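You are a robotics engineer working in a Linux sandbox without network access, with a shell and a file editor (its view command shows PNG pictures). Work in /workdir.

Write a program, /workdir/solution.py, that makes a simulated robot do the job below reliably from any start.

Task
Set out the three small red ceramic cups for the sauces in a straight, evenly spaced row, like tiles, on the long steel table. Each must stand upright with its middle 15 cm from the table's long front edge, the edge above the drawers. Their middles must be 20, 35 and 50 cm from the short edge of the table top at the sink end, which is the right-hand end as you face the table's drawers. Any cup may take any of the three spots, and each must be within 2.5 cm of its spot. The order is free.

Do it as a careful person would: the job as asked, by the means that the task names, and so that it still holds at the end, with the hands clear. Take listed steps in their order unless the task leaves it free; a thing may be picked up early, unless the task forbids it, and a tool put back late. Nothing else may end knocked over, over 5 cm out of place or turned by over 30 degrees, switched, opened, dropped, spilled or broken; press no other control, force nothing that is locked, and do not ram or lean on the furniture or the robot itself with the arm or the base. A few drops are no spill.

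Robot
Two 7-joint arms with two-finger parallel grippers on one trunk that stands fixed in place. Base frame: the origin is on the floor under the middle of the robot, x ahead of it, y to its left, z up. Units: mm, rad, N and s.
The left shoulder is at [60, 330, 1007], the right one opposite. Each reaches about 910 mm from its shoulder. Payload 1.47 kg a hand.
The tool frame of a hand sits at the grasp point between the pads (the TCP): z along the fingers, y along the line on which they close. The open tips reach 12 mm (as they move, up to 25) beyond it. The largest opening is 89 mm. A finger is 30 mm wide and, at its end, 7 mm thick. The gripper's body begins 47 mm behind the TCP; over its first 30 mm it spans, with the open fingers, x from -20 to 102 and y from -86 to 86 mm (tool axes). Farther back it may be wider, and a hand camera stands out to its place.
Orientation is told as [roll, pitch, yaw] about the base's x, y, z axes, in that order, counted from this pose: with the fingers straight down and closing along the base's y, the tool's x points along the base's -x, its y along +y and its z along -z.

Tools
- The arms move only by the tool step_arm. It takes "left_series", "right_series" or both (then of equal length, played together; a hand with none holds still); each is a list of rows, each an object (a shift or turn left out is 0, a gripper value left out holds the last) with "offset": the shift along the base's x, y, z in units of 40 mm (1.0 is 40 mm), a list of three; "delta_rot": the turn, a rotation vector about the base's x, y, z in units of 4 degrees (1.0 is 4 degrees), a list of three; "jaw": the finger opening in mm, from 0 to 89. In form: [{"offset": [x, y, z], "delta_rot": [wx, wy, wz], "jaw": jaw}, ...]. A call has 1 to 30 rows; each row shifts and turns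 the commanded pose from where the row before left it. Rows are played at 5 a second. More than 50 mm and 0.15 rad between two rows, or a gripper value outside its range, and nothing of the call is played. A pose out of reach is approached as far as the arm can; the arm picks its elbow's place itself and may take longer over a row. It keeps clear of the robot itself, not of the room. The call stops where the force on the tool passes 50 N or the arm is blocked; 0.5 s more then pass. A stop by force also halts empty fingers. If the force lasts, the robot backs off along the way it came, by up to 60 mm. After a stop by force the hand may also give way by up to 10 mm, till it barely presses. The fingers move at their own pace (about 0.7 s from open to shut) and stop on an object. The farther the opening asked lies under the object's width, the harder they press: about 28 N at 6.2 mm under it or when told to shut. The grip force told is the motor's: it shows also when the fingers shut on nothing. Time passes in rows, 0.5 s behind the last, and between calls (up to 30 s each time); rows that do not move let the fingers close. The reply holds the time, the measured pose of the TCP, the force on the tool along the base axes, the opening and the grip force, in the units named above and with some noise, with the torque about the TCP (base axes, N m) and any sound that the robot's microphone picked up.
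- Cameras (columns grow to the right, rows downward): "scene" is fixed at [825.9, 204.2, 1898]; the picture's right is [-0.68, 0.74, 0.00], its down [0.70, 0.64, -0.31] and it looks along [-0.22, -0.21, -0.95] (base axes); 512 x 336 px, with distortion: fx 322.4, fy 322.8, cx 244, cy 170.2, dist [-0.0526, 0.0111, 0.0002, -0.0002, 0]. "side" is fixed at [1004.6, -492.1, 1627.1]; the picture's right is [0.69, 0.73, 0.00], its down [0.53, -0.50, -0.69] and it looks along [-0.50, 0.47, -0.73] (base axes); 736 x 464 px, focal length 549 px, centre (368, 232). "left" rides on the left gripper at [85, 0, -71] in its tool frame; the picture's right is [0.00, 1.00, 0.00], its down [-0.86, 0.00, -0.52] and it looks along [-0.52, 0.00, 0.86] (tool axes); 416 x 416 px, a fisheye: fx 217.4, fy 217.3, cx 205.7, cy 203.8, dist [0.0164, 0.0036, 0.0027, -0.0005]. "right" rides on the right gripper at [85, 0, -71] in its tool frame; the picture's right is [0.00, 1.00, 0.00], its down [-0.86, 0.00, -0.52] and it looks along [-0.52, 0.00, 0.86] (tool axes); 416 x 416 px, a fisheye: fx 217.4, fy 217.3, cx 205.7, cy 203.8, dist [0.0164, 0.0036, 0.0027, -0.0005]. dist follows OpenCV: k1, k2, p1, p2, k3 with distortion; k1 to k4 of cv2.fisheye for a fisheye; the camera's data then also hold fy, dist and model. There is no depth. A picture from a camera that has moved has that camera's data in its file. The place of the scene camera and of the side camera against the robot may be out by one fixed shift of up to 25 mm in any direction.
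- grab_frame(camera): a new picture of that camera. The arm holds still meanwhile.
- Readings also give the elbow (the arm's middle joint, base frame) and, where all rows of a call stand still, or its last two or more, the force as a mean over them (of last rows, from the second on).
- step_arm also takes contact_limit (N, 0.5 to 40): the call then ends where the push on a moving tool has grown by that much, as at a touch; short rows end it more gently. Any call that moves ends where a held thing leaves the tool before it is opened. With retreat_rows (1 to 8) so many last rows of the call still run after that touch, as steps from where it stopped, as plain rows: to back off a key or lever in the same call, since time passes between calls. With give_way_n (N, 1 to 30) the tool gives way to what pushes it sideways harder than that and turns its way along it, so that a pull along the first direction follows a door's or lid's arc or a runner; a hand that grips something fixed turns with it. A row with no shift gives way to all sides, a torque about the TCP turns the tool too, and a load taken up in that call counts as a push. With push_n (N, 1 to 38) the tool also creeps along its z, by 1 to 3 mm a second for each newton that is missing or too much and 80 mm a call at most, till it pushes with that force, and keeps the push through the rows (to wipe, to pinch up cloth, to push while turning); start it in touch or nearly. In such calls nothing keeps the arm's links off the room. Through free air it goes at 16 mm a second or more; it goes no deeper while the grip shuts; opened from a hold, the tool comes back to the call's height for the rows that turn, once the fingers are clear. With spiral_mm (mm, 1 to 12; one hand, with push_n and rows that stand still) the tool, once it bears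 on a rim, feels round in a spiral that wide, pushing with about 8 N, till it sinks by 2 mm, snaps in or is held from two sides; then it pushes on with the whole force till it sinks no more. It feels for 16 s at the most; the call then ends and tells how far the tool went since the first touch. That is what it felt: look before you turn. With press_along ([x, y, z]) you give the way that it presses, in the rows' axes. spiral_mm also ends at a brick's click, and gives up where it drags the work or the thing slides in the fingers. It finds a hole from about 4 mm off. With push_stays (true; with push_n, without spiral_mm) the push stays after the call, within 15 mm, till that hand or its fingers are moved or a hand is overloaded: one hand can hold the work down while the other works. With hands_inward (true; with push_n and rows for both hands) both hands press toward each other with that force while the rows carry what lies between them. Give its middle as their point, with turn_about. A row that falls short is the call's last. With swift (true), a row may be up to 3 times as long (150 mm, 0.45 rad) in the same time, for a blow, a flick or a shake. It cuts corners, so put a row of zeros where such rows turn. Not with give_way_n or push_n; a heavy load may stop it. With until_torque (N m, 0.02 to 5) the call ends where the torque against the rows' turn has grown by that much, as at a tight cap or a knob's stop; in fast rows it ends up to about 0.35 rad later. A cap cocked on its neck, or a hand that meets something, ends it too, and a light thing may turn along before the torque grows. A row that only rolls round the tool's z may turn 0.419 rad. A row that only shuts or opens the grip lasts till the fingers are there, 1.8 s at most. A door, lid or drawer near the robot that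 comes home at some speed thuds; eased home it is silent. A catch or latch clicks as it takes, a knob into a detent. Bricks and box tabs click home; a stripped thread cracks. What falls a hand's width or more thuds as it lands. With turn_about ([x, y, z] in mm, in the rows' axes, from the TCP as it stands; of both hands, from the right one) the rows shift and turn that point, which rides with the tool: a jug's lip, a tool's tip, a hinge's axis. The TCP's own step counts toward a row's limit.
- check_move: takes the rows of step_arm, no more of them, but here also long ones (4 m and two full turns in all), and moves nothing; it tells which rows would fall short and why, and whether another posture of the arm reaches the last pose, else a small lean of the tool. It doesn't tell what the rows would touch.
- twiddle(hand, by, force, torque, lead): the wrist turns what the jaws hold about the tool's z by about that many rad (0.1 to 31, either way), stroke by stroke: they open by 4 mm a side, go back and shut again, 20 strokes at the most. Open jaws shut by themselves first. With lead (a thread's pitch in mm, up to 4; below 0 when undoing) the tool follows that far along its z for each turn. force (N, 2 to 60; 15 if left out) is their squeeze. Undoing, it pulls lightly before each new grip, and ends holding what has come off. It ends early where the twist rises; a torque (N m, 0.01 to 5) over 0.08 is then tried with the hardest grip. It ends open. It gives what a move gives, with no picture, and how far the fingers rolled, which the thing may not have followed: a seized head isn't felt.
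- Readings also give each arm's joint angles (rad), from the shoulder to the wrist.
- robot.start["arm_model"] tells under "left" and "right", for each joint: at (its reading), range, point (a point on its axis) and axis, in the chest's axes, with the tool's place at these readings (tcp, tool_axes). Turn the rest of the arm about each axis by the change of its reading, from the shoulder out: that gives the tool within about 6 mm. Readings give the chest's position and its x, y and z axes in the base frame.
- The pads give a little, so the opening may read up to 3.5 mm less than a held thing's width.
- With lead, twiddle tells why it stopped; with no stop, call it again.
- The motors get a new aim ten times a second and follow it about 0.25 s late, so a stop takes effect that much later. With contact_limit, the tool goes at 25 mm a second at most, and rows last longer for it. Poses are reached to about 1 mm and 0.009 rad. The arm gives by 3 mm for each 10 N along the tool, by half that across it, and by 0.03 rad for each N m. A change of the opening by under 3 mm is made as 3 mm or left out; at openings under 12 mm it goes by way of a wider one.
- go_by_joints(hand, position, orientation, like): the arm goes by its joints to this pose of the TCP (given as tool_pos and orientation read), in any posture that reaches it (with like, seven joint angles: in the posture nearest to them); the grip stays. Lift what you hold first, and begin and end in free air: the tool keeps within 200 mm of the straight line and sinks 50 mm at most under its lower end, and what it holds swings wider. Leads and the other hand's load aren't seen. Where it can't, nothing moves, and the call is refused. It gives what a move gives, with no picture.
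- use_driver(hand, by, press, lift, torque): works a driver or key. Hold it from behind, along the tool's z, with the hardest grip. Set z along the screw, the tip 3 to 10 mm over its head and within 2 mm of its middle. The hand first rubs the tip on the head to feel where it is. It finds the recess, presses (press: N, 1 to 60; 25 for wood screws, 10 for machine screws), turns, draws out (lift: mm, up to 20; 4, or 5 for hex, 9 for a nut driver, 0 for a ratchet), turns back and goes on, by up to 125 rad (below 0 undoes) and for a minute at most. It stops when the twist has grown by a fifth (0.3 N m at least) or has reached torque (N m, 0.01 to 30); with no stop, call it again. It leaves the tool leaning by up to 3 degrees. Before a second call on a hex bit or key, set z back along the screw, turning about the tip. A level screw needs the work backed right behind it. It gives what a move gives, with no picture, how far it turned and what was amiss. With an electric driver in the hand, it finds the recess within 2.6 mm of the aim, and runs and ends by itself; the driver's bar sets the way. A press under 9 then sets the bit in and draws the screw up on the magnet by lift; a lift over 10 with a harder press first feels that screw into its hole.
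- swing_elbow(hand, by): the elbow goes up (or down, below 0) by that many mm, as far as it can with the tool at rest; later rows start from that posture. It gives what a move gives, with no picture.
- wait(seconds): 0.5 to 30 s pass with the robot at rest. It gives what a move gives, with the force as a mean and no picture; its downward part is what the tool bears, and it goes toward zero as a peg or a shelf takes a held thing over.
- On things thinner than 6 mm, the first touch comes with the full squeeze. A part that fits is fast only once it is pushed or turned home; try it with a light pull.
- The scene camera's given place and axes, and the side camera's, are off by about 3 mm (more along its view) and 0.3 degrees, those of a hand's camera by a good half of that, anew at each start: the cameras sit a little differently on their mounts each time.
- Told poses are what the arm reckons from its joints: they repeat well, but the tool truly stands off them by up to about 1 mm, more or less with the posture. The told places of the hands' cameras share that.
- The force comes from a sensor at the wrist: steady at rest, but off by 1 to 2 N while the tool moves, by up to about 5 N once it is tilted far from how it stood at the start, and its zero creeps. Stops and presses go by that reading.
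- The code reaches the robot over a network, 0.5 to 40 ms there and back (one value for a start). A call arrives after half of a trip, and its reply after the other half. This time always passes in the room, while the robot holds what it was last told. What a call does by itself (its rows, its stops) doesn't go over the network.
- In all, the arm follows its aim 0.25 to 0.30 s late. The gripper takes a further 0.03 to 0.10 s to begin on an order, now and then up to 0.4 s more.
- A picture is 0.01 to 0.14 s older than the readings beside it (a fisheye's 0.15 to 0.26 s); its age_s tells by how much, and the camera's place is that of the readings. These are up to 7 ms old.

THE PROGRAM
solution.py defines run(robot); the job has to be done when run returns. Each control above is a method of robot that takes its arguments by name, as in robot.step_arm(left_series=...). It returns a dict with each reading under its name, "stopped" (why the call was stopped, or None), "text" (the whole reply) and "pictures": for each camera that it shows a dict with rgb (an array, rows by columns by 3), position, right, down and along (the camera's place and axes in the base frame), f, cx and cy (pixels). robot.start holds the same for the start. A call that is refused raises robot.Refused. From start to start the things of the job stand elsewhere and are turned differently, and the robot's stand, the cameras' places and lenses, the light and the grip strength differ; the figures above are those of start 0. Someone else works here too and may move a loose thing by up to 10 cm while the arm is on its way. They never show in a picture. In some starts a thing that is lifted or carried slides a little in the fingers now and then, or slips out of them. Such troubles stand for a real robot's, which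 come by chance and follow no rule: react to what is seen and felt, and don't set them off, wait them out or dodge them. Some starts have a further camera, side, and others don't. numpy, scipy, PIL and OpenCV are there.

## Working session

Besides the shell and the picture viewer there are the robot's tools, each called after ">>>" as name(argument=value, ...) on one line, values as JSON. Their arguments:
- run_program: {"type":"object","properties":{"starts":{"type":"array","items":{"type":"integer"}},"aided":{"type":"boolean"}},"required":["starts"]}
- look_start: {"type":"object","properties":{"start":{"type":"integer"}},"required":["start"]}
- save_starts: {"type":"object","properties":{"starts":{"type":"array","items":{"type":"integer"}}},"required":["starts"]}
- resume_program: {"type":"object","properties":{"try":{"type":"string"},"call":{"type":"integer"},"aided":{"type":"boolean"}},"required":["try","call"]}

Start 0 reads:
time_s: 0.0
left_tool_pos: [362.9, 147.3, 1155.6]
left_orientation: [-0.002, 0.0, 0.002]
left_force: [0.0, 0.0, 0.0]
left_wrist_torque: [0.0, 0.0, 0.0]
left_grip_width: 88.7
left_gripper_force: 0.2
left_joint angles: [1.093, -0.417, -0.4, 1.864, -0.157, 1.663, -2.431]
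left_elbow: [44.1, 405.0, 1294.9]
right_tool_pos: [362.5, -147.4, 1155.4]
right_orientation: [-0.002, 0.0, 0.0]
right_force: [0.0, 0.0, 0.0]
right_wrist_torque: [0.0, 0.0, 0.0]
right_grip_width: 88.7
right_gripper_force: 0.1
right_joint angles: [1.0, -0.403, -0.333, 1.866, -0.131, 1.658, -2.463]
right_elbow: [37.0, -398.0, 1296.1]
chest position: [0.0, -0.0, 1007.0]
chest axes: [[1.0, 0.0, 0.0], [0.0, 1.0, 0.0], [0.0, 0.0, 1.0]]
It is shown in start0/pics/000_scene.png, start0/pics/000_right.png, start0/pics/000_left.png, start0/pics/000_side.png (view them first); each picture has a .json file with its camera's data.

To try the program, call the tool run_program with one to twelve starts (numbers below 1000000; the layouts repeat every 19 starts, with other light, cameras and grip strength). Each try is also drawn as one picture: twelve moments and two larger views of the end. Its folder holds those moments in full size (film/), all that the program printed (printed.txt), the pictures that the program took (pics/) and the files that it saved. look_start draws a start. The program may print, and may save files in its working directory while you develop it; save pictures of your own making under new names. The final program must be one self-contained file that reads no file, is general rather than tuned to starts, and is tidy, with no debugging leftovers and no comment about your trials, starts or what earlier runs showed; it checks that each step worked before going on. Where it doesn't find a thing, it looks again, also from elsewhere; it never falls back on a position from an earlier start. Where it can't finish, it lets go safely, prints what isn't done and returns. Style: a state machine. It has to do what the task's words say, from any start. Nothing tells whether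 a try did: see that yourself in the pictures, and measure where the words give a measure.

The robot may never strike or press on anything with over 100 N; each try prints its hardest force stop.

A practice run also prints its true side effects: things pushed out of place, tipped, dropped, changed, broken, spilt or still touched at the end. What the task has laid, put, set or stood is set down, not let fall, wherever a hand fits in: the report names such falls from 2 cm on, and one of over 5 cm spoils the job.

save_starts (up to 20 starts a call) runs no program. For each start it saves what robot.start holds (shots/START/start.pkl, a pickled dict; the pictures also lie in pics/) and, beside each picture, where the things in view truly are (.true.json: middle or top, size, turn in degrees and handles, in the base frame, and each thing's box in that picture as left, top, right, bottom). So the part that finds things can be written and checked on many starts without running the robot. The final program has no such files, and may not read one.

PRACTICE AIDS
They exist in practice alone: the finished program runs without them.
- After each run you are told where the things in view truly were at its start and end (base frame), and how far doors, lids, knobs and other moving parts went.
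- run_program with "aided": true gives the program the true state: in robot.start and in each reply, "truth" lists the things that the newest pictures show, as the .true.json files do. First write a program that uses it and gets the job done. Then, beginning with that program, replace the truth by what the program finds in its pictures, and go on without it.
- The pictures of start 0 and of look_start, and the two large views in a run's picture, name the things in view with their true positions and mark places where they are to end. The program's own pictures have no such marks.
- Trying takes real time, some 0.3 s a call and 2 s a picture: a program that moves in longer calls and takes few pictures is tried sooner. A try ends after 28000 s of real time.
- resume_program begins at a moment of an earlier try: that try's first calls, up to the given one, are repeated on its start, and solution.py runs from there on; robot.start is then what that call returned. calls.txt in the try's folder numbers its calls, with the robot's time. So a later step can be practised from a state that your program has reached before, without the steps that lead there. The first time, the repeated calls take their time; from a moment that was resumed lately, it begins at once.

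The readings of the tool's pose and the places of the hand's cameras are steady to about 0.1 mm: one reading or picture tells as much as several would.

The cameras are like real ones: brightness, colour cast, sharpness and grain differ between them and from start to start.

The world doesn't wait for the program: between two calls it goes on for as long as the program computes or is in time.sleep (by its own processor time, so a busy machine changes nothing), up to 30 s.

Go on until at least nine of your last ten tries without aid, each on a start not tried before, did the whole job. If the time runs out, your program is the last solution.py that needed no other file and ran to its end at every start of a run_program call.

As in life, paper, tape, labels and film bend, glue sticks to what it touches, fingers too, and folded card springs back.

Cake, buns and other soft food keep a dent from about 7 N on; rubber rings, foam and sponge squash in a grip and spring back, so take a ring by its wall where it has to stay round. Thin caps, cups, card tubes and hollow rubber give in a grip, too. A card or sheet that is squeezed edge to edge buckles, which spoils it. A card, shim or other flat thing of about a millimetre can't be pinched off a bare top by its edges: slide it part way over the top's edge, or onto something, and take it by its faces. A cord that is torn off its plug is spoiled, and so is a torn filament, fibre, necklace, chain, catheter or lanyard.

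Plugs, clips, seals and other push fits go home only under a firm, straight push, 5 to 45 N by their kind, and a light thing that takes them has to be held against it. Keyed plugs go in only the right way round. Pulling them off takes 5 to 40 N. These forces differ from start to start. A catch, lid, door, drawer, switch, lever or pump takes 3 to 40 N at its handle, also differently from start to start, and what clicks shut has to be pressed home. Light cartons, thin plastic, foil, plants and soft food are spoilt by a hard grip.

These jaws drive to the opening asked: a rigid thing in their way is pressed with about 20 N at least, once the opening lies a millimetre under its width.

```bash
cd /workdir; ls -laR . | head -50; cat start0/pics/*.json; nproc; python3 -c "import cv2, numpy, scipy; print(cv2.__version__, numpy.__version__, scipy.__version__)"; pip list 2>/dev/null
```

```text
.:
total 16
drwxr-xr-x  4 agent agent 4096 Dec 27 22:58 .
drwxr-xr-x 22 root  root  4096 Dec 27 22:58 ..
drwxr-xr-x  2 agent agent 4096 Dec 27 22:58 pics
drwxr-xr-x  3 agent agent 4096 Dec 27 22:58 start0

./pics:
total 8
drwxr-xr-x 2 agent agent 4096 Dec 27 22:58 .
drwxr-xr-x 4 agent agent 4096 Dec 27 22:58 ..

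./start0:
total 12
drwxr-xr-x 3 agent agent 4096 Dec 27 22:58 .
drwxr-xr-x 4 agent agent 4096 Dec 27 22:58 ..
drwxr-xr-x 2 agent agent 4096 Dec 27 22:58 pics

./start0/pics:
total 1356
drwxr-xr-x 2 agent agent   4096 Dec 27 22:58 .
drwxr-xr-x 3 agent agent   4096 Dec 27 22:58 ..
-rw-r--r-- 1 agent agent    270 Jan  1  1970 000_left.json
-rw-r--r-- 1 agent agent 268427 Jan  1  1970 000_left.png
-rw-r--r-- 1 agent agent    272 Jan  1  1970 000_right.json
-rw-r--r-- 1 agent agent 233139 Jan  1  1970 000_right.png
-rw-r--r-- 1 agent agent    274 Jan  1  1970 000_scene.json
-rw-r--r-- 1 agent agent 278388 Jan  1  1970 000_scene.png
-rw-r--r-- 1 agent agent    192 Jan  1  1970 000_side.json
-rw-r--r-- 1 agent agent 580410 Jan  1  1970 000_side.png
{"position": [278.2, 147.3, 1224.9], "right": [0.0002, 1.0, -0.0006], "down": [0.8564, 0.0001, 0.5163], "along": [0.5163, -0.0006, -0.8564], "f": 217.4, "cx": 205.7, "cy": 203.8, "fy": 217.3, "dist": [0.0164, 0.0036, 0.0027, -0.0005], "model": "fisheye", "age_s": 0.197}{"position": [277.4, -147.0, 1225.1], "right": [0.0005, 1.0, -0.0003], "down": [0.8558, -0.0003, 0.5174], "along": [0.5174, -0.0005, -0.8558], "f": 217.4, "cx": 205.7, "cy": 203.8, "fy": 217.3, "dist": [0.0164, 0.0036, 0.0027, -0.0005], "model": "fisheye", "age_s": 0.204}{"position": [825.9, 204.2, 1898.0], "right": [-0.6771, 0.7359, 0.0], "down": [0.7007, 0.6448, -0.3053], "along": [-0.2247, -0.2068, -0.9522], "f": 322.4, "cx": 244.0, "cy": 170.2, "fy": 322.8, "dist": [-0.0526, 0.0111, 0.0002, -0.0002, 0], "model": "radial", "age_s": 0.12}{"position": [1004.6, -492.1, 1627.1], "right": [0.6877, 0.726, 0.0], "down": [0.5278, -0.5, -0.6866], "along": [-0.4985, 0.4722, -0.727], "f": 549.3, "cx": 368.0, "cy": 232.0, "age_s": 0.113}2
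4.12.0 2.3.5 1.16.1
```

View /workdir/start0/pics/000_scene.png

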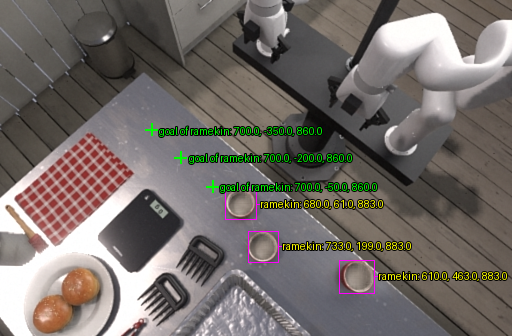

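View /workdir/start0/pics/000_side.png

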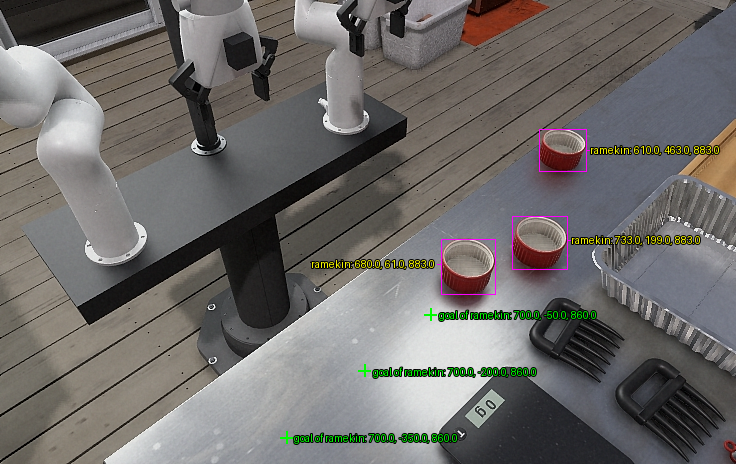

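View /workdir/start0/pics/000_left.png

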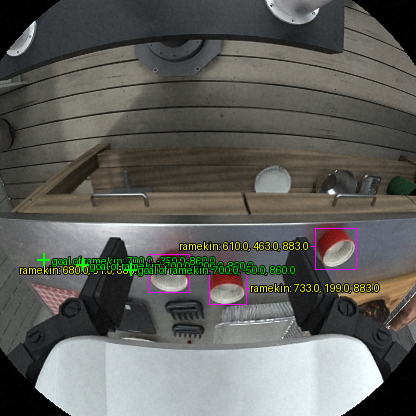

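View /workdir/start0/pics/000_right.png

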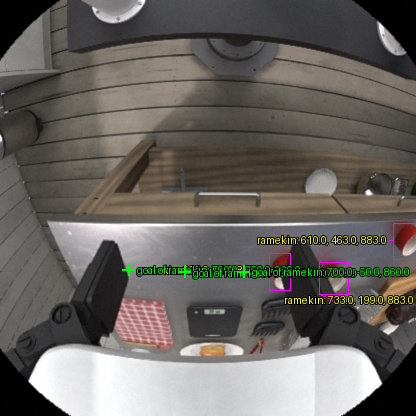

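>>> save_starts(starts=[0,1,2,3,4,5,6,7,8,9,10,11,12,13,14,15,16,17,18])

```text
shots/0: start.pkl, pics/000_scene.true.json, pics/000_right.true.json, pics/000_left.true.json, pics/000_side.true.json
shots/1: start.pkl, pics/000_scene.true.json, pics/000_right.true.json, pics/000_left.true.json, pics/000_side.true.json
shots/2: start.pkl, pics/000_scene.true.json, pics/000_right.true.json, pics/000_left.true.json, pics/000_side.true.json
shots/3: start.pkl, pics/000_scene.true.json, pics/000_right.true.json, pics/000_left.true.json, pics/000_side.true.json
shots/4: start.pkl, pics/000_scene.true.json, pics/000_right.true.json, pics/000_left.true.json, pics/000_side.true.json
shots/5: start.pkl, pics/000_scene.true.json, pics/000_right.true.json, pics/000_left.true.json, pics/000_side.true.json
shots/6: start.pkl, pics/000_scene.true.json, pics/000_right.true.json, pics/000_left.true.json, pics/000_side.true.json
shots/7: start.pkl, pics/000_scene.true.json, pics/000_right.true.json, pics/000_left.true.json, pics/000_side.true.json
shots/8: start.pkl, pics/000_scene.true.json, pics/000_right.true.json, pics/000_left.true.json, pics/000_side.true.json
shots/9: start.pkl, pics/000_scene.true.json, pics/000_right.true.json, pics/000_left.true.json, pics/000_side.true.json
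shots/10: start.pkl, pics/000_scene.true.json, pics/000_right.true.json, pics/000_left.true.json, pics/000_side.true.json
shots/11: start.pkl, pics/000_scene.true.json, pics/000_right.true.json, pics/000_left.true.json, pics/000_side.true.json
shots/12: start.pkl, pics/000_scene.true.json, pics/000_right.true.json, pics/000_left.true.json, pics/000_side.true.json
shots/13: start.pkl, pics/000_scene.true.json, pics/000_right.true.json, pics/000_left.true.json, pics/000_side.true.json
shots/14: start.pkl, pics/000_scene.true.json, pics/000_right.true.json, pics/000_left.true.json, pics/000_side.true.json
shots/15: start.pkl, pics/000_scene.true.json, pics/000_right.true.json, pics/000_left.true.json, pics/000_side.true.json
shots/16: start.pkl, pics/000_scene.true.json, pics/000_right.true.json, pics/000_left.true.json, pics/000_side.true.json
shots/17: start.pkl, pics/000_scene.true.json, pics/000_right.true.json, pics/000_left.true.json, pics/000_side.true.json
shots/18: start.pkl, pics/000_scene.true.json, pics/000_right.true.json, pics/000_left.true.json, pics/000_side.true.json
```

```bash
cd /workdir; ls -R shots | head -40; cat shots/0/pics/*scene.true.json
```

```text
shots:
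0
1
10
11
12
13
14
15
16
17
18
2
3
4
5
6
7
8
9

shots/0:
pics
start.pkl

shots/0/pics:
000_left.json
000_left.png
000_left.true.json
000_right.json
000_right.png
000_right.true.json
000_scene.json
000_scene.png
000_scene.true.json
000_side.json
000_side.png
000_side.true.json

shots/1:
{"time_s": 0.0, "things": [{"name": "ramekin", "centre": [680.0, 61.0, 883.0], "size": [90.0, 88.0, 46.0], "yaw": 22.0, "tilt": 0, "foot_top_z": [860.0, 906.0], "box": [225, 189, 256, 219]}, {"name": "front of the carving table", "top": [685.0, -100.0, 860.0], "size": [240.0, 600.0], "yaw": 0.0}, {"name": "ramekin", "centre": [733.0, 199.0, 883.0], "size": [90.0, 88.0, 46.0], "yaw": 16.0, "tilt": 0, "foot_top_z": [860.0, 906.0], "box": [248, 231, 278, 262]}, {"name": "ramekin", "centre": [610.0, 463.0, 883.0], "size": [90.0, 88.0, 46.0], "yaw": 173.0, "tilt": 0, "foot_top_z": [860.0, 906.0], "box": [339, 260, 374, 293]}]}
```

```bash
cd /workdir; cat > /tmp/a.py <<'E'
import pickle, json, numpy as np, glob
from PIL import Image
s=pickle.load(open('shots/0/start.pkl','rb'))
for k,v in s.items():
    if k=='pictures':
        for c,p in v.items(): print(c,{a:(b if a!='rgb' else b.shape) for a,b in p.items()})
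    else: print(k,repr(v))
for i in range(19):
    s=pickle.load(open(f'shots/{i}/start.pkl','rb'))
    T={}
    for f in glob.glob(f'shots/{i}/pics/*.true.json'):
        for t in json.load(open(f))['things']:
            T[str(t.get('centre',t.get('top')))]=t
    print(i, list(s['pictures']), s['pictures']['scene']['position'], s['pictures']['scene']['rgb'].shape, s['left_tool_pos'], s['right_tool_pos'],s['chest position'])
    for t in T.values(): print('    ',{k:v for k,v in t.items() if k!='box'})
for cam in ['scene','side','left','right']:
    ims=[]
    for i in range(19):
        s=pickle.load(open(f'shots/{i}/start.pkl','rb'))
        if cam in s['pictures']: ims.append(Image.fromarray(s['pictures'][cam]['rgb']))
    w=max(i.size[0] for i in ims);h=max(i.size[1] for i in ims)
    n=4 if cam!='side' else 3
    for part in range(2):
        sub=ims[part*n*3:(part+1)*n*3]
        if not sub: continue
        M=Image.new('RGB',(w*n,h*3))
        for j,im in enumerate(sub): M.paste(im,((j%n)*w,(j//n)*h))
        M.save(f'/tmp/m_{cam}{part}.png')
E
python3 /tmp/a.py
```

```text
stopped None
text 'time_s: 0.0\nleft_tool_pos: [362.9, 147.3, 1155.6]\nleft_orientation: [-0.002, 0.0, 0.002]\nleft_force: [0.0, 0.0, 0.0]\nleft_wrist_torque: [0.0, 0.0, 0.0]\nleft_grip_width: 88.7\nleft_gripper_force: 0.2\nleft_joint angles: [1.093, -0.417, -0.4, 1.864, -0.157, 1.663, -2.431]\nleft_elbow: [44.1, 405.0, 1294.9]\nright_tool_pos: [362.5, -147.4, 1155.4]\nright_orientation: [-0.002, 0.0, 0.0]\nright_force: [0.0, 0.0, 0.0]\nright_wrist_torque: [0.0, 0.0, 0.0]\nright_grip_width: 88.7\nright_gripper_force: 0.1\nright_joint angles: [1.0, -0.403, -0.333, 1.866, -0.131, 1.658, -2.463]\nright_elbow: [37.0, -398.0, 1296.1]\nchest position: [0.0, -0.0, 1007.0]\nchest axes: [[1.0, 0.0, 0.0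], [0.0, 1.0, 0.0], [0.0, 0.0, 1.0]]'
time_s 0.0
left_tool_pos [362.9, 147.3, 1155.6]
left_orientation [-0.002, 0.0, 0.002]
left_force [0.0, 0.0, 0.0]
left_wrist_torque [0.0, 0.0, 0.0]
left_grip_width 88.7
left_gripper_force 0.2
left_joint angles [1.093, -0.417, -0.4, 1.864, -0.157, 1.663, -2.431]
left_elbow [44.1, 405.0, 1294.9]
right_tool_pos [362.5, -147.4, 1155.4]
right_orientation [-0.002, 0.0, 0.0]
right_force [0.0, 0.0, 0.0]
right_wrist_torque [0.0, 0.0, 0.0]
right_grip_width 88.7
right_gripper_force 0.1
right_joint angles [1.0, -0.403, -0.333, 1.866, -0.131, 1.658, -2.463]
right_elbow [37.0, -398.0, 1296.1]
chest position [0.0, -0.0, 1007.0]
chest axes [[1.0, 0.0, 0.0], [0.0, 1.0, 0.0], [0.0, 0.0, 1.0]]
scene {'position': array([ 825.9,  204.2, 1898. ]), 'right': array([-0.6771,  0.7359,  0.    ]), 'down': array([ 0.7007,  0.6448, -0.3053]), 'along': array([-0.2247, -0.2068, -0.9522]), 'f': 322.4, 'cx': 244.0, 'cy': 170.2, 'fy': 322.8, 'dist': array([-0.0526,  0.0111,  0.0002, -0.0002,  0.    ]), 'model': 'radial', 'age_s': 0.12, 'rgb': (336, 512, 3)}
right {'position': array([ 277.4, -147. , 1225.1]), 'right': array([ 5.e-04,  1.e+00, -3.e-04]), 'down': array([ 8.558e-01, -3.000e-04,  5.174e-01]), 'along': array([ 5.174e-01, -5.000e-04, -8.558e-01]), 'f': 217.4, 'cx': 205.7, 'cy': 203.8, 'fy': 217.3, 'dist': array([ 0.0164,  0.0036,  0.0027, -0.0005]), 'model': 'fisheye', 'age_s': 0.204, 'rgb': (416, 416, 3)}
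left {'position': array([ 278.2,  147.3, 1224.9]), 'right': array([ 2.e-04,  1.e+00, -6.e-04]), 'down': array([8.564e-01, 1.000e-04, 5.163e-01]), 'along': array([ 5.163e-01, -6.000e-04, -8.564e-01]), 'f': 217.4, 'cx': 205.7, 'cy': 203.8, 'fy': 217.3, 'dist': array([ 0.0164,  0.0036,  0.0027, -0.0005]), 'model': 'fisheye', 'age_s': 0.197, 'rgb': (416, 416, 3)}
side {'position': array([1004.6, -492.1, 1627.1]), 'right': array([0.6877, 0.726 , 0.    ]), 'down': array([ 0.5278, -0.5   , -0.6866]), 'along': array([-0.4985,  0.4722, -0.727 ]), 'f': 549.3, 'cx': 368.0, 'cy': 232.0, 'age_s': 0.113, 'rgb': (464, 736, 3)}
arm_model {'left': {'at': [1.09223, -0.41661, -0.39951, 1.86436, -0.15743, 1.66278, -2.43142], 'range': [[-3.05433, 3.05433], [-2.02458, 2.05949], [-3.05433, 3.05433], [-0.05236, 3.15905], [-3.05433, 3.05433], [-1.65806, 3.10669], [-3.05433, 3.05433]], 'point': [[60.0, 330.0, 0.0], [60.0, 330.0, 0.0], [5.4, 435.2, 267.9], [43.9, 405.4, 287.5], [305.4, 197.2, 395.3], [305.4, 197.2, 395.3], [363.0, 147.6, 298.3]], 'axis': [[0.0, 0.0, -1.0], [0.8876, 0.4605, 0.0], [0.1863, -0.3591, -0.9145], [0.654, 0.74, -0.1573], [-0.7557, 0.6484, -0.0921], [0.6512, 0.7589, -0.0013], [0.0007, 0.0012, 1.0]], 'slides': [False, False, False, False, False, False, False], 'tcp': [362.9, 147.4, 148.5], 'tool_axes': [[-1.0, -0.001, 0.0007], [-0.001, 1.0, -0.0012], [-0.0007, -0.0012, -1.0]]}, 'right': {'at': [1.0006, -0.40317, -0.33388, 1.86593, -0.1302, 1.65859, -2.46196], 'range': [[-3.05433, 3.05433], [-2.02458, 2.05949], [-3.05433, 3.05433], [-0.05236, 3.15905], [-3.05433, 3.05433], [-1.65806, 3.10669], [-3.05433, 3.05433]], 'point': [[60.0, -330.0, 0.0], [60.0, -330.0, 0.0], [-2.0, -426.8, 269.5], [37.1, -397.6, 289.0], [303.4, -195.0, 395.4], [303.4, -195.0, 395.4], [362.5, -147.3,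 298.3]], 'axis': [[0.0, 0.0, 1.0], [-0.8418, 0.5398, 0.0], [-0.2117, -0.3302, 0.9198], [-0.6326, 0.7638, 0.1286], [0.7744, 0.6267, 0.0871], [-0.629, 0.7774, -0.0008], [0.0001, -0.001, -1.0]], 'slides': [False, False, False, False, False, False, False], 'tcp': [362.5, -147.4, 148.5], 'tool_axes': [[-1.0, -0.0007, -0.0001], [-0.0007, 1.0, -0.001], [0.0001, -0.001, -1.0]]}}
0 ['scene', 'right', 'left', 'side'] [ 825.9  204.2 1898. ] (336, 512, 3) [362.9, 147.3, 1155.6] [362.5, -147.4, 1155.4] [0.0, -0.0, 1007.0]
     {'name': 'ramekin', 'centre': [680.0, 61.0, 883.0], 'size': [90.0, 88.0, 46.0], 'yaw': 22.0, 'tilt': 0, 'foot_top_z': [860.0, 906.0]}
     {'name': 'front of the carving table', 'top': [685.0, -100.0, 860.0], 'size': [240.0, 600.0], 'yaw': 0.0}
     {'name': 'ramekin', 'centre': [733.0, 199.0, 883.0], 'size': [90.0, 88.0, 46.0], 'yaw': 16.0, 'tilt': 0, 'foot_top_z': [860.0, 906.0]}
     {'name': 'ramekin', 'centre': [610.0, 463.0, 883.0], 'size': [90.0, 88.0, 46.0], 'yaw': 173.0, 'tilt': 0, 'foot_top_z': [860.0, 906.0]}
1 ['scene', 'right', 'left', 'side'] [ 433.2   30.8 1884.2] (336, 512, 3) [360.9, 151.9, 1139.1] [361.0, -150.2, 1137.2] [0.0, 0.0, 1007.1]
     {'name': 'ramekin', 'centre': [619.0, -57.0, 883.0], 'size': [90.0, 88.0, 46.0], 'yaw': 135.0, 'tilt': 0, 'foot_top_z': [860.0, 906.0]}
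     {'name': 'front of the carving table', 'top': [585.0, -100.0, 860.0], 'size': [240.0, 600.0], 'yaw': 0.0}
     {'name': 'ramekin', 'centre': [647.0, 96.0, 883.0], 'size': [90.0, 88.0, 46.0], 'yaw': -3.0, 'tilt': 0, 'foot_top_z': [860.0, 906.0]}
     {'name': 'ramekin', 'centre': [568.0, 333.0, 883.0], 'size': [90.0, 88.0, 46.0], 'yaw': -74.0, 'tilt': 0, 'foot_top_z': [860.0, 906.0]}
2 ['scene', 'right', 'left', 'side'] [ 412.6   98.4 1918.6] (336, 512, 3) [339.3, 194.3, 1162.6] [317.5, -42.3, 1181.1] [0.0, -0.2, 1006.8]
     {'name': 'ramekin', 'centre': [497.0, 171.0, 883.0], 'size': [90.0, 88.0, 46.0], 'yaw': 14.0, 'tilt': 0, 'foot_top_z': [860.0, 906.0]}
     {'name': 'front of the carving table', 'top': [585.0, 0.0, 860.0], 'size': [240.0, 600.0], 'yaw': 0.0}
     {'name': 'ramekin', 'centre': [616.0, 282.0, 883.0], 'size': [90.0, 88.0, 46.0], 'yaw': 179.0, 'tilt': 0, 'foot_top_z': [860.0, 906.0]}
     {'name': 'ramekin', 'centre': [618.0, 460.0, 883.0], 'size': [90.0, 88.0, 46.0], 'yaw': -91.0, 'tilt': 0, 'foot_top_z': [860.0, 906.0]}
3 ['scene', 'right', 'left', 'side'] [ 737.4  149.3 1900.5] (336, 512, 3) [398.9, 236.2, 1086.4] [366.9, -138.4, 1161.3] [-0.0, 0.0, 1007.2]
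     {'name': 'ramekin', 'centre': [558.0, 210.0, 883.0], 'size': [90.0, 88.0, 46.0], 'yaw': 101.0, 'tilt': 0, 'foot_top_z': [860.0, 906.0]}
     {'name': 'front of the carving table', 'top': [635.0, 0.0, 860.0], 'size': [240.0, 600.0], 'yaw': 0.0}
     {'name': 'ramekin', 'centre': [689.0, 156.0, 883.0], 'size': [90.0, 88.0, 46.0], 'yaw': -73.0, 'tilt': 0, 'foot_top_z': [860.0, 906.0]}
     {'name': 'ramekin', 'centre': [690.0, 439.0, 883.0], 'size': [90.0, 88.0, 46.0], 'yaw': 112.0, 'tilt': 0, 'foot_top_z': [860.0, 906.0]}
4 ['scene', 'right', 'left', 'side'] [ 483.2 -131.2 1839.7] (336, 512, 3) [376.9, 106.2, 1140.2] [360.4, -153.3, 1164.9] [-0.2, 0.2, 1007.0]
     {'name': 'ramekin', 'centre': [587.0, -136.0, 883.0], 'size': [90.0, 88.0, 46.0], 'yaw': -154.0, 'tilt': 0, 'foot_top_z': [860.0, 906.0]}
     {'name': 'front of the carving table', 'top': [635.0, -100.0, 860.0], 'size': [240.0, 600.0], 'yaw': 0.0}
     {'name': 'ramekin', 'centre': [690.0, 200.0, 883.0], 'size': [90.0, 88.0, 46.0], 'yaw': 0.0, 'tilt': 0, 'foot_top_z': [860.0, 906.0]}
     {'name': 'ramekin', 'centre': [572.0, 208.0, 883.0], 'size': [90.0, 88.0, 46.0], 'yaw': -85.0, 'tilt': 0, 'foot_top_z': [860.0, 906.0]}
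5 ['scene', 'right', 'left', 'side'] [ 723.7  -67.8 1842.8] (336, 512, 3) [357.1, 161.1, 1094.5] [359.9, -154.9, 1127.6] [0.0, 0.0, 1006.9]
     {'name': 'ramekin', 'centre': [635.0, -3.0, 883.0], 'size': [90.0, 88.0, 46.0], 'yaw': 104.0, 'tilt': 0, 'foot_top_z': [860.0, 906.0]}
     {'name': 'front of the carving table', 'top': [585.0, -50.0, 860.0], 'size': [240.0, 600.0], 'yaw': 0.0}
     {'name': 'ramekin', 'centre': [540.0, 225.0, 883.0], 'size': [90.0, 88.0, 46.0], 'yaw': 161.0, 'tilt': 0, 'foot_top_z': [860.0, 906.0]}
     {'name': 'ramekin', 'centre': [498.0, 360.0, 883.0], 'size': [90.0, 88.0, 46.0], 'yaw': -46.0, 'tilt': 0, 'foot_top_z': [860.0, 906.0]}
6 ['scene', 'right', 'left', 'side'] [ 490.6  115.9 1871.8] (336, 512, 3) [333.0, 206.2, 1134.8] [363.5, -144.9, 1082.4] [-0.1, 0.2, 1007.0]
     {'name': 'ramekin', 'centre': [564.0, 239.0, 883.0], 'size': [90.0, 88.0, 46.0], 'yaw': -28.0, 'tilt': 0, 'foot_top_z': [860.0, 906.0]}
     {'name': 'front of the carving table', 'top': [635.0, -50.0, 860.0], 'size': [240.0, 600.0], 'yaw': 0.0}
     {'name': 'ramekin', 'centre': [690.0, 250.0, 883.0], 'size': [90.0, 88.0, 46.0], 'yaw': 0.0, 'tilt': 0, 'foot_top_z': [860.0, 906.0]}
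     {'name': 'ramekin', 'centre': [540.0, 372.0, 883.0], 'size': [90.0, 88.0, 46.0], 'yaw': 177.0, 'tilt': 0, 'foot_top_z': [860.0, 906.0]}
7 ['scene', 'right', 'left', 'side'] [ 729.2 -196.9 1881.7] (336, 512, 3) [409.9, 214.4, 1159.0] [358.8, -157.1, 1138.7] [-0.1, 0.1, 1006.9]
     {'name': 'ramekin', 'centre': [540.0, 51.0, 883.0], 'size': [90.0, 88.0, 46.0], 'yaw': 4.0, 'tilt': 0, 'foot_top_z': [860.0, 906.0]}
     {'name': 'front of the carving table', 'top': [635.0, -50.0, 860.0], 'size': [240.0, 600.0], 'yaw': 0.0}
     {'name': 'ramekin', 'centre': [669.0, 238.0, 883.0], 'size': [90.0, 88.0, 46.0], 'yaw': 38.0, 'tilt': 0, 'foot_top_z': [860.0, 906.0]}
     {'name': 'ramekin', 'centre': [676.0, 440.0, 883.0], 'size': [90.0, 88.0, 46.0], 'yaw': 118.0, 'tilt': 0, 'foot_top_z': [860.0, 906.0]}
8 ['scene', 'right', 'left', 'side'] [ 763.8   44.  1973.3] (336, 512, 3) [351.2, 173.3, 1144.5] [352.9, -603.1, 1090.6] [-0.0, 0.2, 1007.0]
     {'name': 'ramekin', 'centre': [617.0, -92.0, 883.0], 'size': [90.0, 88.0, 46.0], 'yaw': -123.0, 'tilt': 0, 'foot_top_z': [860.0, 906.0]}
     {'name': 'front of the carving table', 'top': [635.0, -50.0, 860.0], 'size': [240.0, 600.0], 'yaw': 0.0}
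     {'name': 'ramekin', 'centre': [693.0, 177.0, 883.0], 'size': [90.0, 88.0, 46.0], 'yaw': -172.0, 'tilt': 0, 'foot_top_z': [860.0, 906.0]}
     {'name': 'ramekin', 'centre': [619.0, 363.0, 883.0], 'size': [90.0, 88.0, 46.0], 'yaw': -101.0, 'tilt': 0, 'foot_top_z': [860.0, 906.0]}
9 ['scene', 'right', 'left', 'side'] [ 872.1  141.4 1930.5] (336, 512, 3) [415.4, 203.9, 1091.0] [358.4, -157.2, 1143.6] [-0.1, -0.1, 1007.1]
     {'name': 'ramekin', 'centre': [703.0, -16.0, 883.0], 'size': [90.0, 88.0, 46.0], 'yaw': -59.0, 'tilt': 0, 'foot_top_z': [860.0, 906.0]}
     {'name': 'front of the carving table', 'top': [685.0, -100.0, 860.0], 'size': [240.0, 600.0], 'yaw': 0.0}
     {'name': 'ramekin', 'centre': [686.0, 209.0, 883.0], 'size': [90.0, 88.0, 46.0], 'yaw': 40.0, 'tilt': 0, 'foot_top_z': [860.0, 906.0]}
     {'name': 'ramekin', 'centre': [711.0, 502.0, 883.0], 'size': [90.0, 88.0, 46.0], 'yaw': 175.0, 'tilt': 0, 'foot_top_z': [860.0, 906.0]}
10 ['scene', 'right', 'left', 'side'] [ 710.8  135.3 1899.4] (336, 512, 3) [365.0, 141.3, 1182.9] [371.7, -125.2, 1178.1] [0.1, 0.0, 1007.3]
     {'name': 'ramekin', 'centre': [583.0, -44.0, 883.0], 'size': [90.0, 88.0, 46.0], 'yaw': 143.0, 'tilt': 0, 'foot_top_z': [860.0, 906.0]}
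     {'name': 'front of the carving table', 'top': [635.0, -50.0, 860.0], 'size': [240.0, 600.0], 'yaw': 0.0}
     {'name': 'ramekin', 'centre': [657.0, 188.0, 883.0], 'size': [90.0, 88.0, 46.0], 'yaw': -1.0, 'tilt': 0, 'foot_top_z': [860.0, 906.0]}
     {'name': 'ramekin', 'centre': [550.0, 446.0, 883.0], 'size': [90.0, 88.0, 46.0], 'yaw': -112.0, 'tilt': 0, 'foot_top_z': [860.0, 906.0]}
11 ['scene', 'right', 'left', 'side'] [ 668.8  144.3 1917. ] (336, 512, 3) [348.4, 178.7, 1159.6] [374.2, -116.4, 1181.3] [-0.0, -0.1, 1007.1]
     {'name': 'ramekin', 'centre': [552.0, 65.0, 883.0], 'size': [90.0, 88.0, 46.0], 'yaw': -126.0, 'tilt': 0, 'foot_top_z': [860.0, 906.0]}
     {'name': 'front of the carving table', 'top': [585.0, -50.0, 860.0], 'size': [240.0, 600.0], 'yaw': 0.0}
     {'name': 'ramekin', 'centre': [639.0, 221.0, 883.0], 'size': [90.0, 88.0, 46.0], 'yaw': 88.0, 'tilt': 0, 'foot_top_z': [860.0, 906.0]}
     {'name': 'ramekin', 'centre': [588.0, 465.0, 883.0], 'size': [90.0, 88.0, 46.0], 'yaw': -121.0, 'tilt': 0, 'foot_top_z': [860.0, 906.0]}
12 ['scene', 'right', 'left', 'side'] [ 885.2  -47.3 1806.1] (336, 512, 3) [372.2, 121.9, 1142.2] [337.1, -199.6, 1151.4] [-0.1, 0.1, 1007.0]
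     {'name': 'ramekin', 'centre': [613.0, -129.0, 883.0], 'size': [90.0, 88.0, 46.0], 'yaw': 163.0, 'tilt': 0, 'foot_top_z': [860.0, 906.0]}
     {'name': 'front of the carving table', 'top': [685.0, -100.0, 860.0], 'size': [240.0, 600.0], 'yaw': 0.0}
     {'name': 'ramekin', 'centre': [740.0, 200.0, 883.0], 'size': [90.0, 88.0, 46.0], 'yaw': 0.0, 'tilt': 0, 'foot_top_z': [860.0, 906.0]}
     {'name': 'ramekin', 'centre': [596.0, 286.0, 883.0], 'size': [90.0, 88.0, 46.0], 'yaw': -47.0, 'tilt': 0, 'foot_top_z': [860.0, 906.0]}
13 ['scene', 'right', 'left', 'side'] [ 554.8  -88.6 1944.1] (336, 512, 3) [355.5, 163.6, 1157.3] [362.9, -148.2, 1165.2] [-0.1, 0.1, 1006.8]
     {'name': 'ramekin', 'centre': [655.0, -100.0, 883.0], 'size': [90.0, 88.0, 46.0], 'yaw': -34.0, 'tilt': 0, 'foot_top_z': [860.0, 906.0]}
     {'name': 'front of the carving table', 'top': [635.0, -100.0, 860.0], 'size': [240.0, 600.0], 'yaw': 0.0}
     {'name': 'ramekin', 'centre': [655.0, 102.0, 883.0], 'size': [90.0, 88.0, 46.0], 'yaw': -63.0, 'tilt': 0, 'foot_top_z': [860.0, 906.0]}
     {'name': 'ramekin', 'centre': [629.0, 469.0, 883.0], 'size': [90.0, 88.0, 46.0], 'yaw': -127.0, 'tilt': 0, 'foot_top_z': [860.0, 906.0]}
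14 ['scene', 'right', 'left', 'side'] [ 601.7 -229.2 1881.5] (336, 512, 3) [358.8, 156.9, 1106.5] [435.1, -227.9, 1144.6] [0.0, -0.1, 1006.9]
     {'name': 'ramekin', 'centre': [570.0, -60.0, 883.0], 'size': [90.0, 88.0, 46.0], 'yaw': -25.0, 'tilt': 0, 'foot_top_z': [860.0, 906.0]}
     {'name': 'front of the carving table', 'top': [635.0, -100.0, 860.0], 'size': [240.0, 600.0], 'yaw': 0.0}
     {'name': 'ramekin', 'centre': [693.0, 109.0, 883.0], 'size': [90.0, 88.0, 46.0], 'yaw': 101.0, 'tilt': 0, 'foot_top_z': [860.0, 906.0]}
     {'name': 'ramekin', 'centre': [675.0, 350.0, 883.0], 'size': [90.0, 88.0, 46.0], 'yaw': 96.0, 'tilt': 0, 'foot_top_z': [860.0, 906.0]}
15 ['scene', 'right', 'left', 'side'] [ 715.9  294.7 1845.4] (336, 512, 3) [359.5, 156.3, 1190.7] [365.0, -143.3, 1084.7] [0.0, -0.0, 1007.2]
     {'name': 'ramekin', 'centre': [601.0, 169.0, 883.0], 'size': [90.0, 88.0, 46.0], 'yaw': -40.0, 'tilt': 0, 'foot_top_z': [860.0, 906.0]}
     {'name': 'front of the carving table', 'top': [685.0, -50.0, 860.0], 'size': [240.0, 600.0], 'yaw': 0.0}
     {'name': 'ramekin', 'centre': [740.0, 250.0, 883.0], 'size': [90.0, 88.0, 46.0], 'yaw': 0.0, 'tilt': 0, 'foot_top_z': [860.0, 906.0]}
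     {'name': 'ramekin', 'centre': [687.0, 381.0, 883.0], 'size': [90.0, 88.0, 46.0], 'yaw': 7.0, 'tilt': 0, 'foot_top_z': [860.0, 906.0]}
16 ['scene', 'right', 'left', 'side'] [ 907.6  180.3 1834.5] (336, 512, 3) [334.6, 203.9, 1141.5] [375.6, -111.2, 1088.2] [-0.1, -0.1, 1007.0]
     {'name': 'ramekin', 'centre': [625.0, 7.0, 883.0], 'size': [90.0, 88.0, 46.0], 'yaw': -106.0, 'tilt': 0, 'foot_top_z': [860.0, 906.0]}
     {'name': 'front of the carving table', 'top': [685.0, 0.0, 860.0], 'size': [240.0, 600.0], 'yaw': 0.0}
     {'name': 'ramekin', 'centre': [732.0, 272.0, 883.0], 'size': [90.0, 88.0, 46.0], 'yaw': 90.0, 'tilt': 0, 'foot_top_z': [860.0, 906.0]}
     {'name': 'ramekin', 'centre': [687.0, 448.0, 883.0], 'size': [90.0, 88.0, 46.0], 'yaw': 82.0, 'tilt': 0, 'foot_top_z': [860.0, 906.0]}
17 ['scene', 'right', 'left', 'side'] [ 676.6  -25.9 1878.2] (336, 512, 3) [360.0, 154.2, 1099.7] [378.1, -101.1, 1160.4] [0.1, -0.0, 1006.8]
     {'name': 'ramekin', 'centre': [614.0, 41.0, 883.0], 'size': [90.0, 88.0, 46.0], 'yaw': -53.0, 'tilt': 0, 'foot_top_z': [860.0, 906.0]}
     {'name': 'front of the carving table', 'top': [685.0, -50.0, 860.0], 'size': [240.0, 600.0], 'yaw': 0.0}
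     {'name': 'ramekin', 'centre': [666.0, 249.0, 883.0], 'size': [90.0, 88.0, 46.0], 'yaw': -66.0, 'tilt': 0, 'foot_top_z': [860.0, 906.0]}
     {'name': 'ramekin', 'centre': [647.0, 388.0, 883.0], 'size': [90.0, 88.0, 46.0], 'yaw': 82.0, 'tilt': 0, 'foot_top_z': [860.0, 906.0]}
18 ['scene', 'right', 'left', 'side'] [ 658.8   43.  1818.8] (336, 512, 3) [340.9, 192.1, 1184.2] [379.3, -97.9, 1113.6] [0.0, 0.2, 1007.1]
     {'name': 'ramekin', 'centre': [585.0, 146.0, 883.0], 'size': [90.0, 88.0, 46.0], 'yaw': 92.0, 'tilt': 0, 'foot_top_z': [860.0, 906.0]}
     {'name': 'front of the carving table', 'top': [585.0, -50.0, 860.0], 'size': [240.0, 600.0], 'yaw': 0.0}
     {'name': 'ramekin', 'centre': [640.0, 250.0, 883.0], 'size': [90.0, 88.0, 46.0], 'yaw': 0.0, 'tilt': 0, 'foot_top_z': [860.0, 906.0]}
     {'name': 'ramekin', 'centre': [522.0, 264.0, 883.0], 'size': [90.0, 88.0, 46.0], 'yaw': 95.0, 'tilt': 0, 'foot_top_z': [860.0, 906.0]}
```

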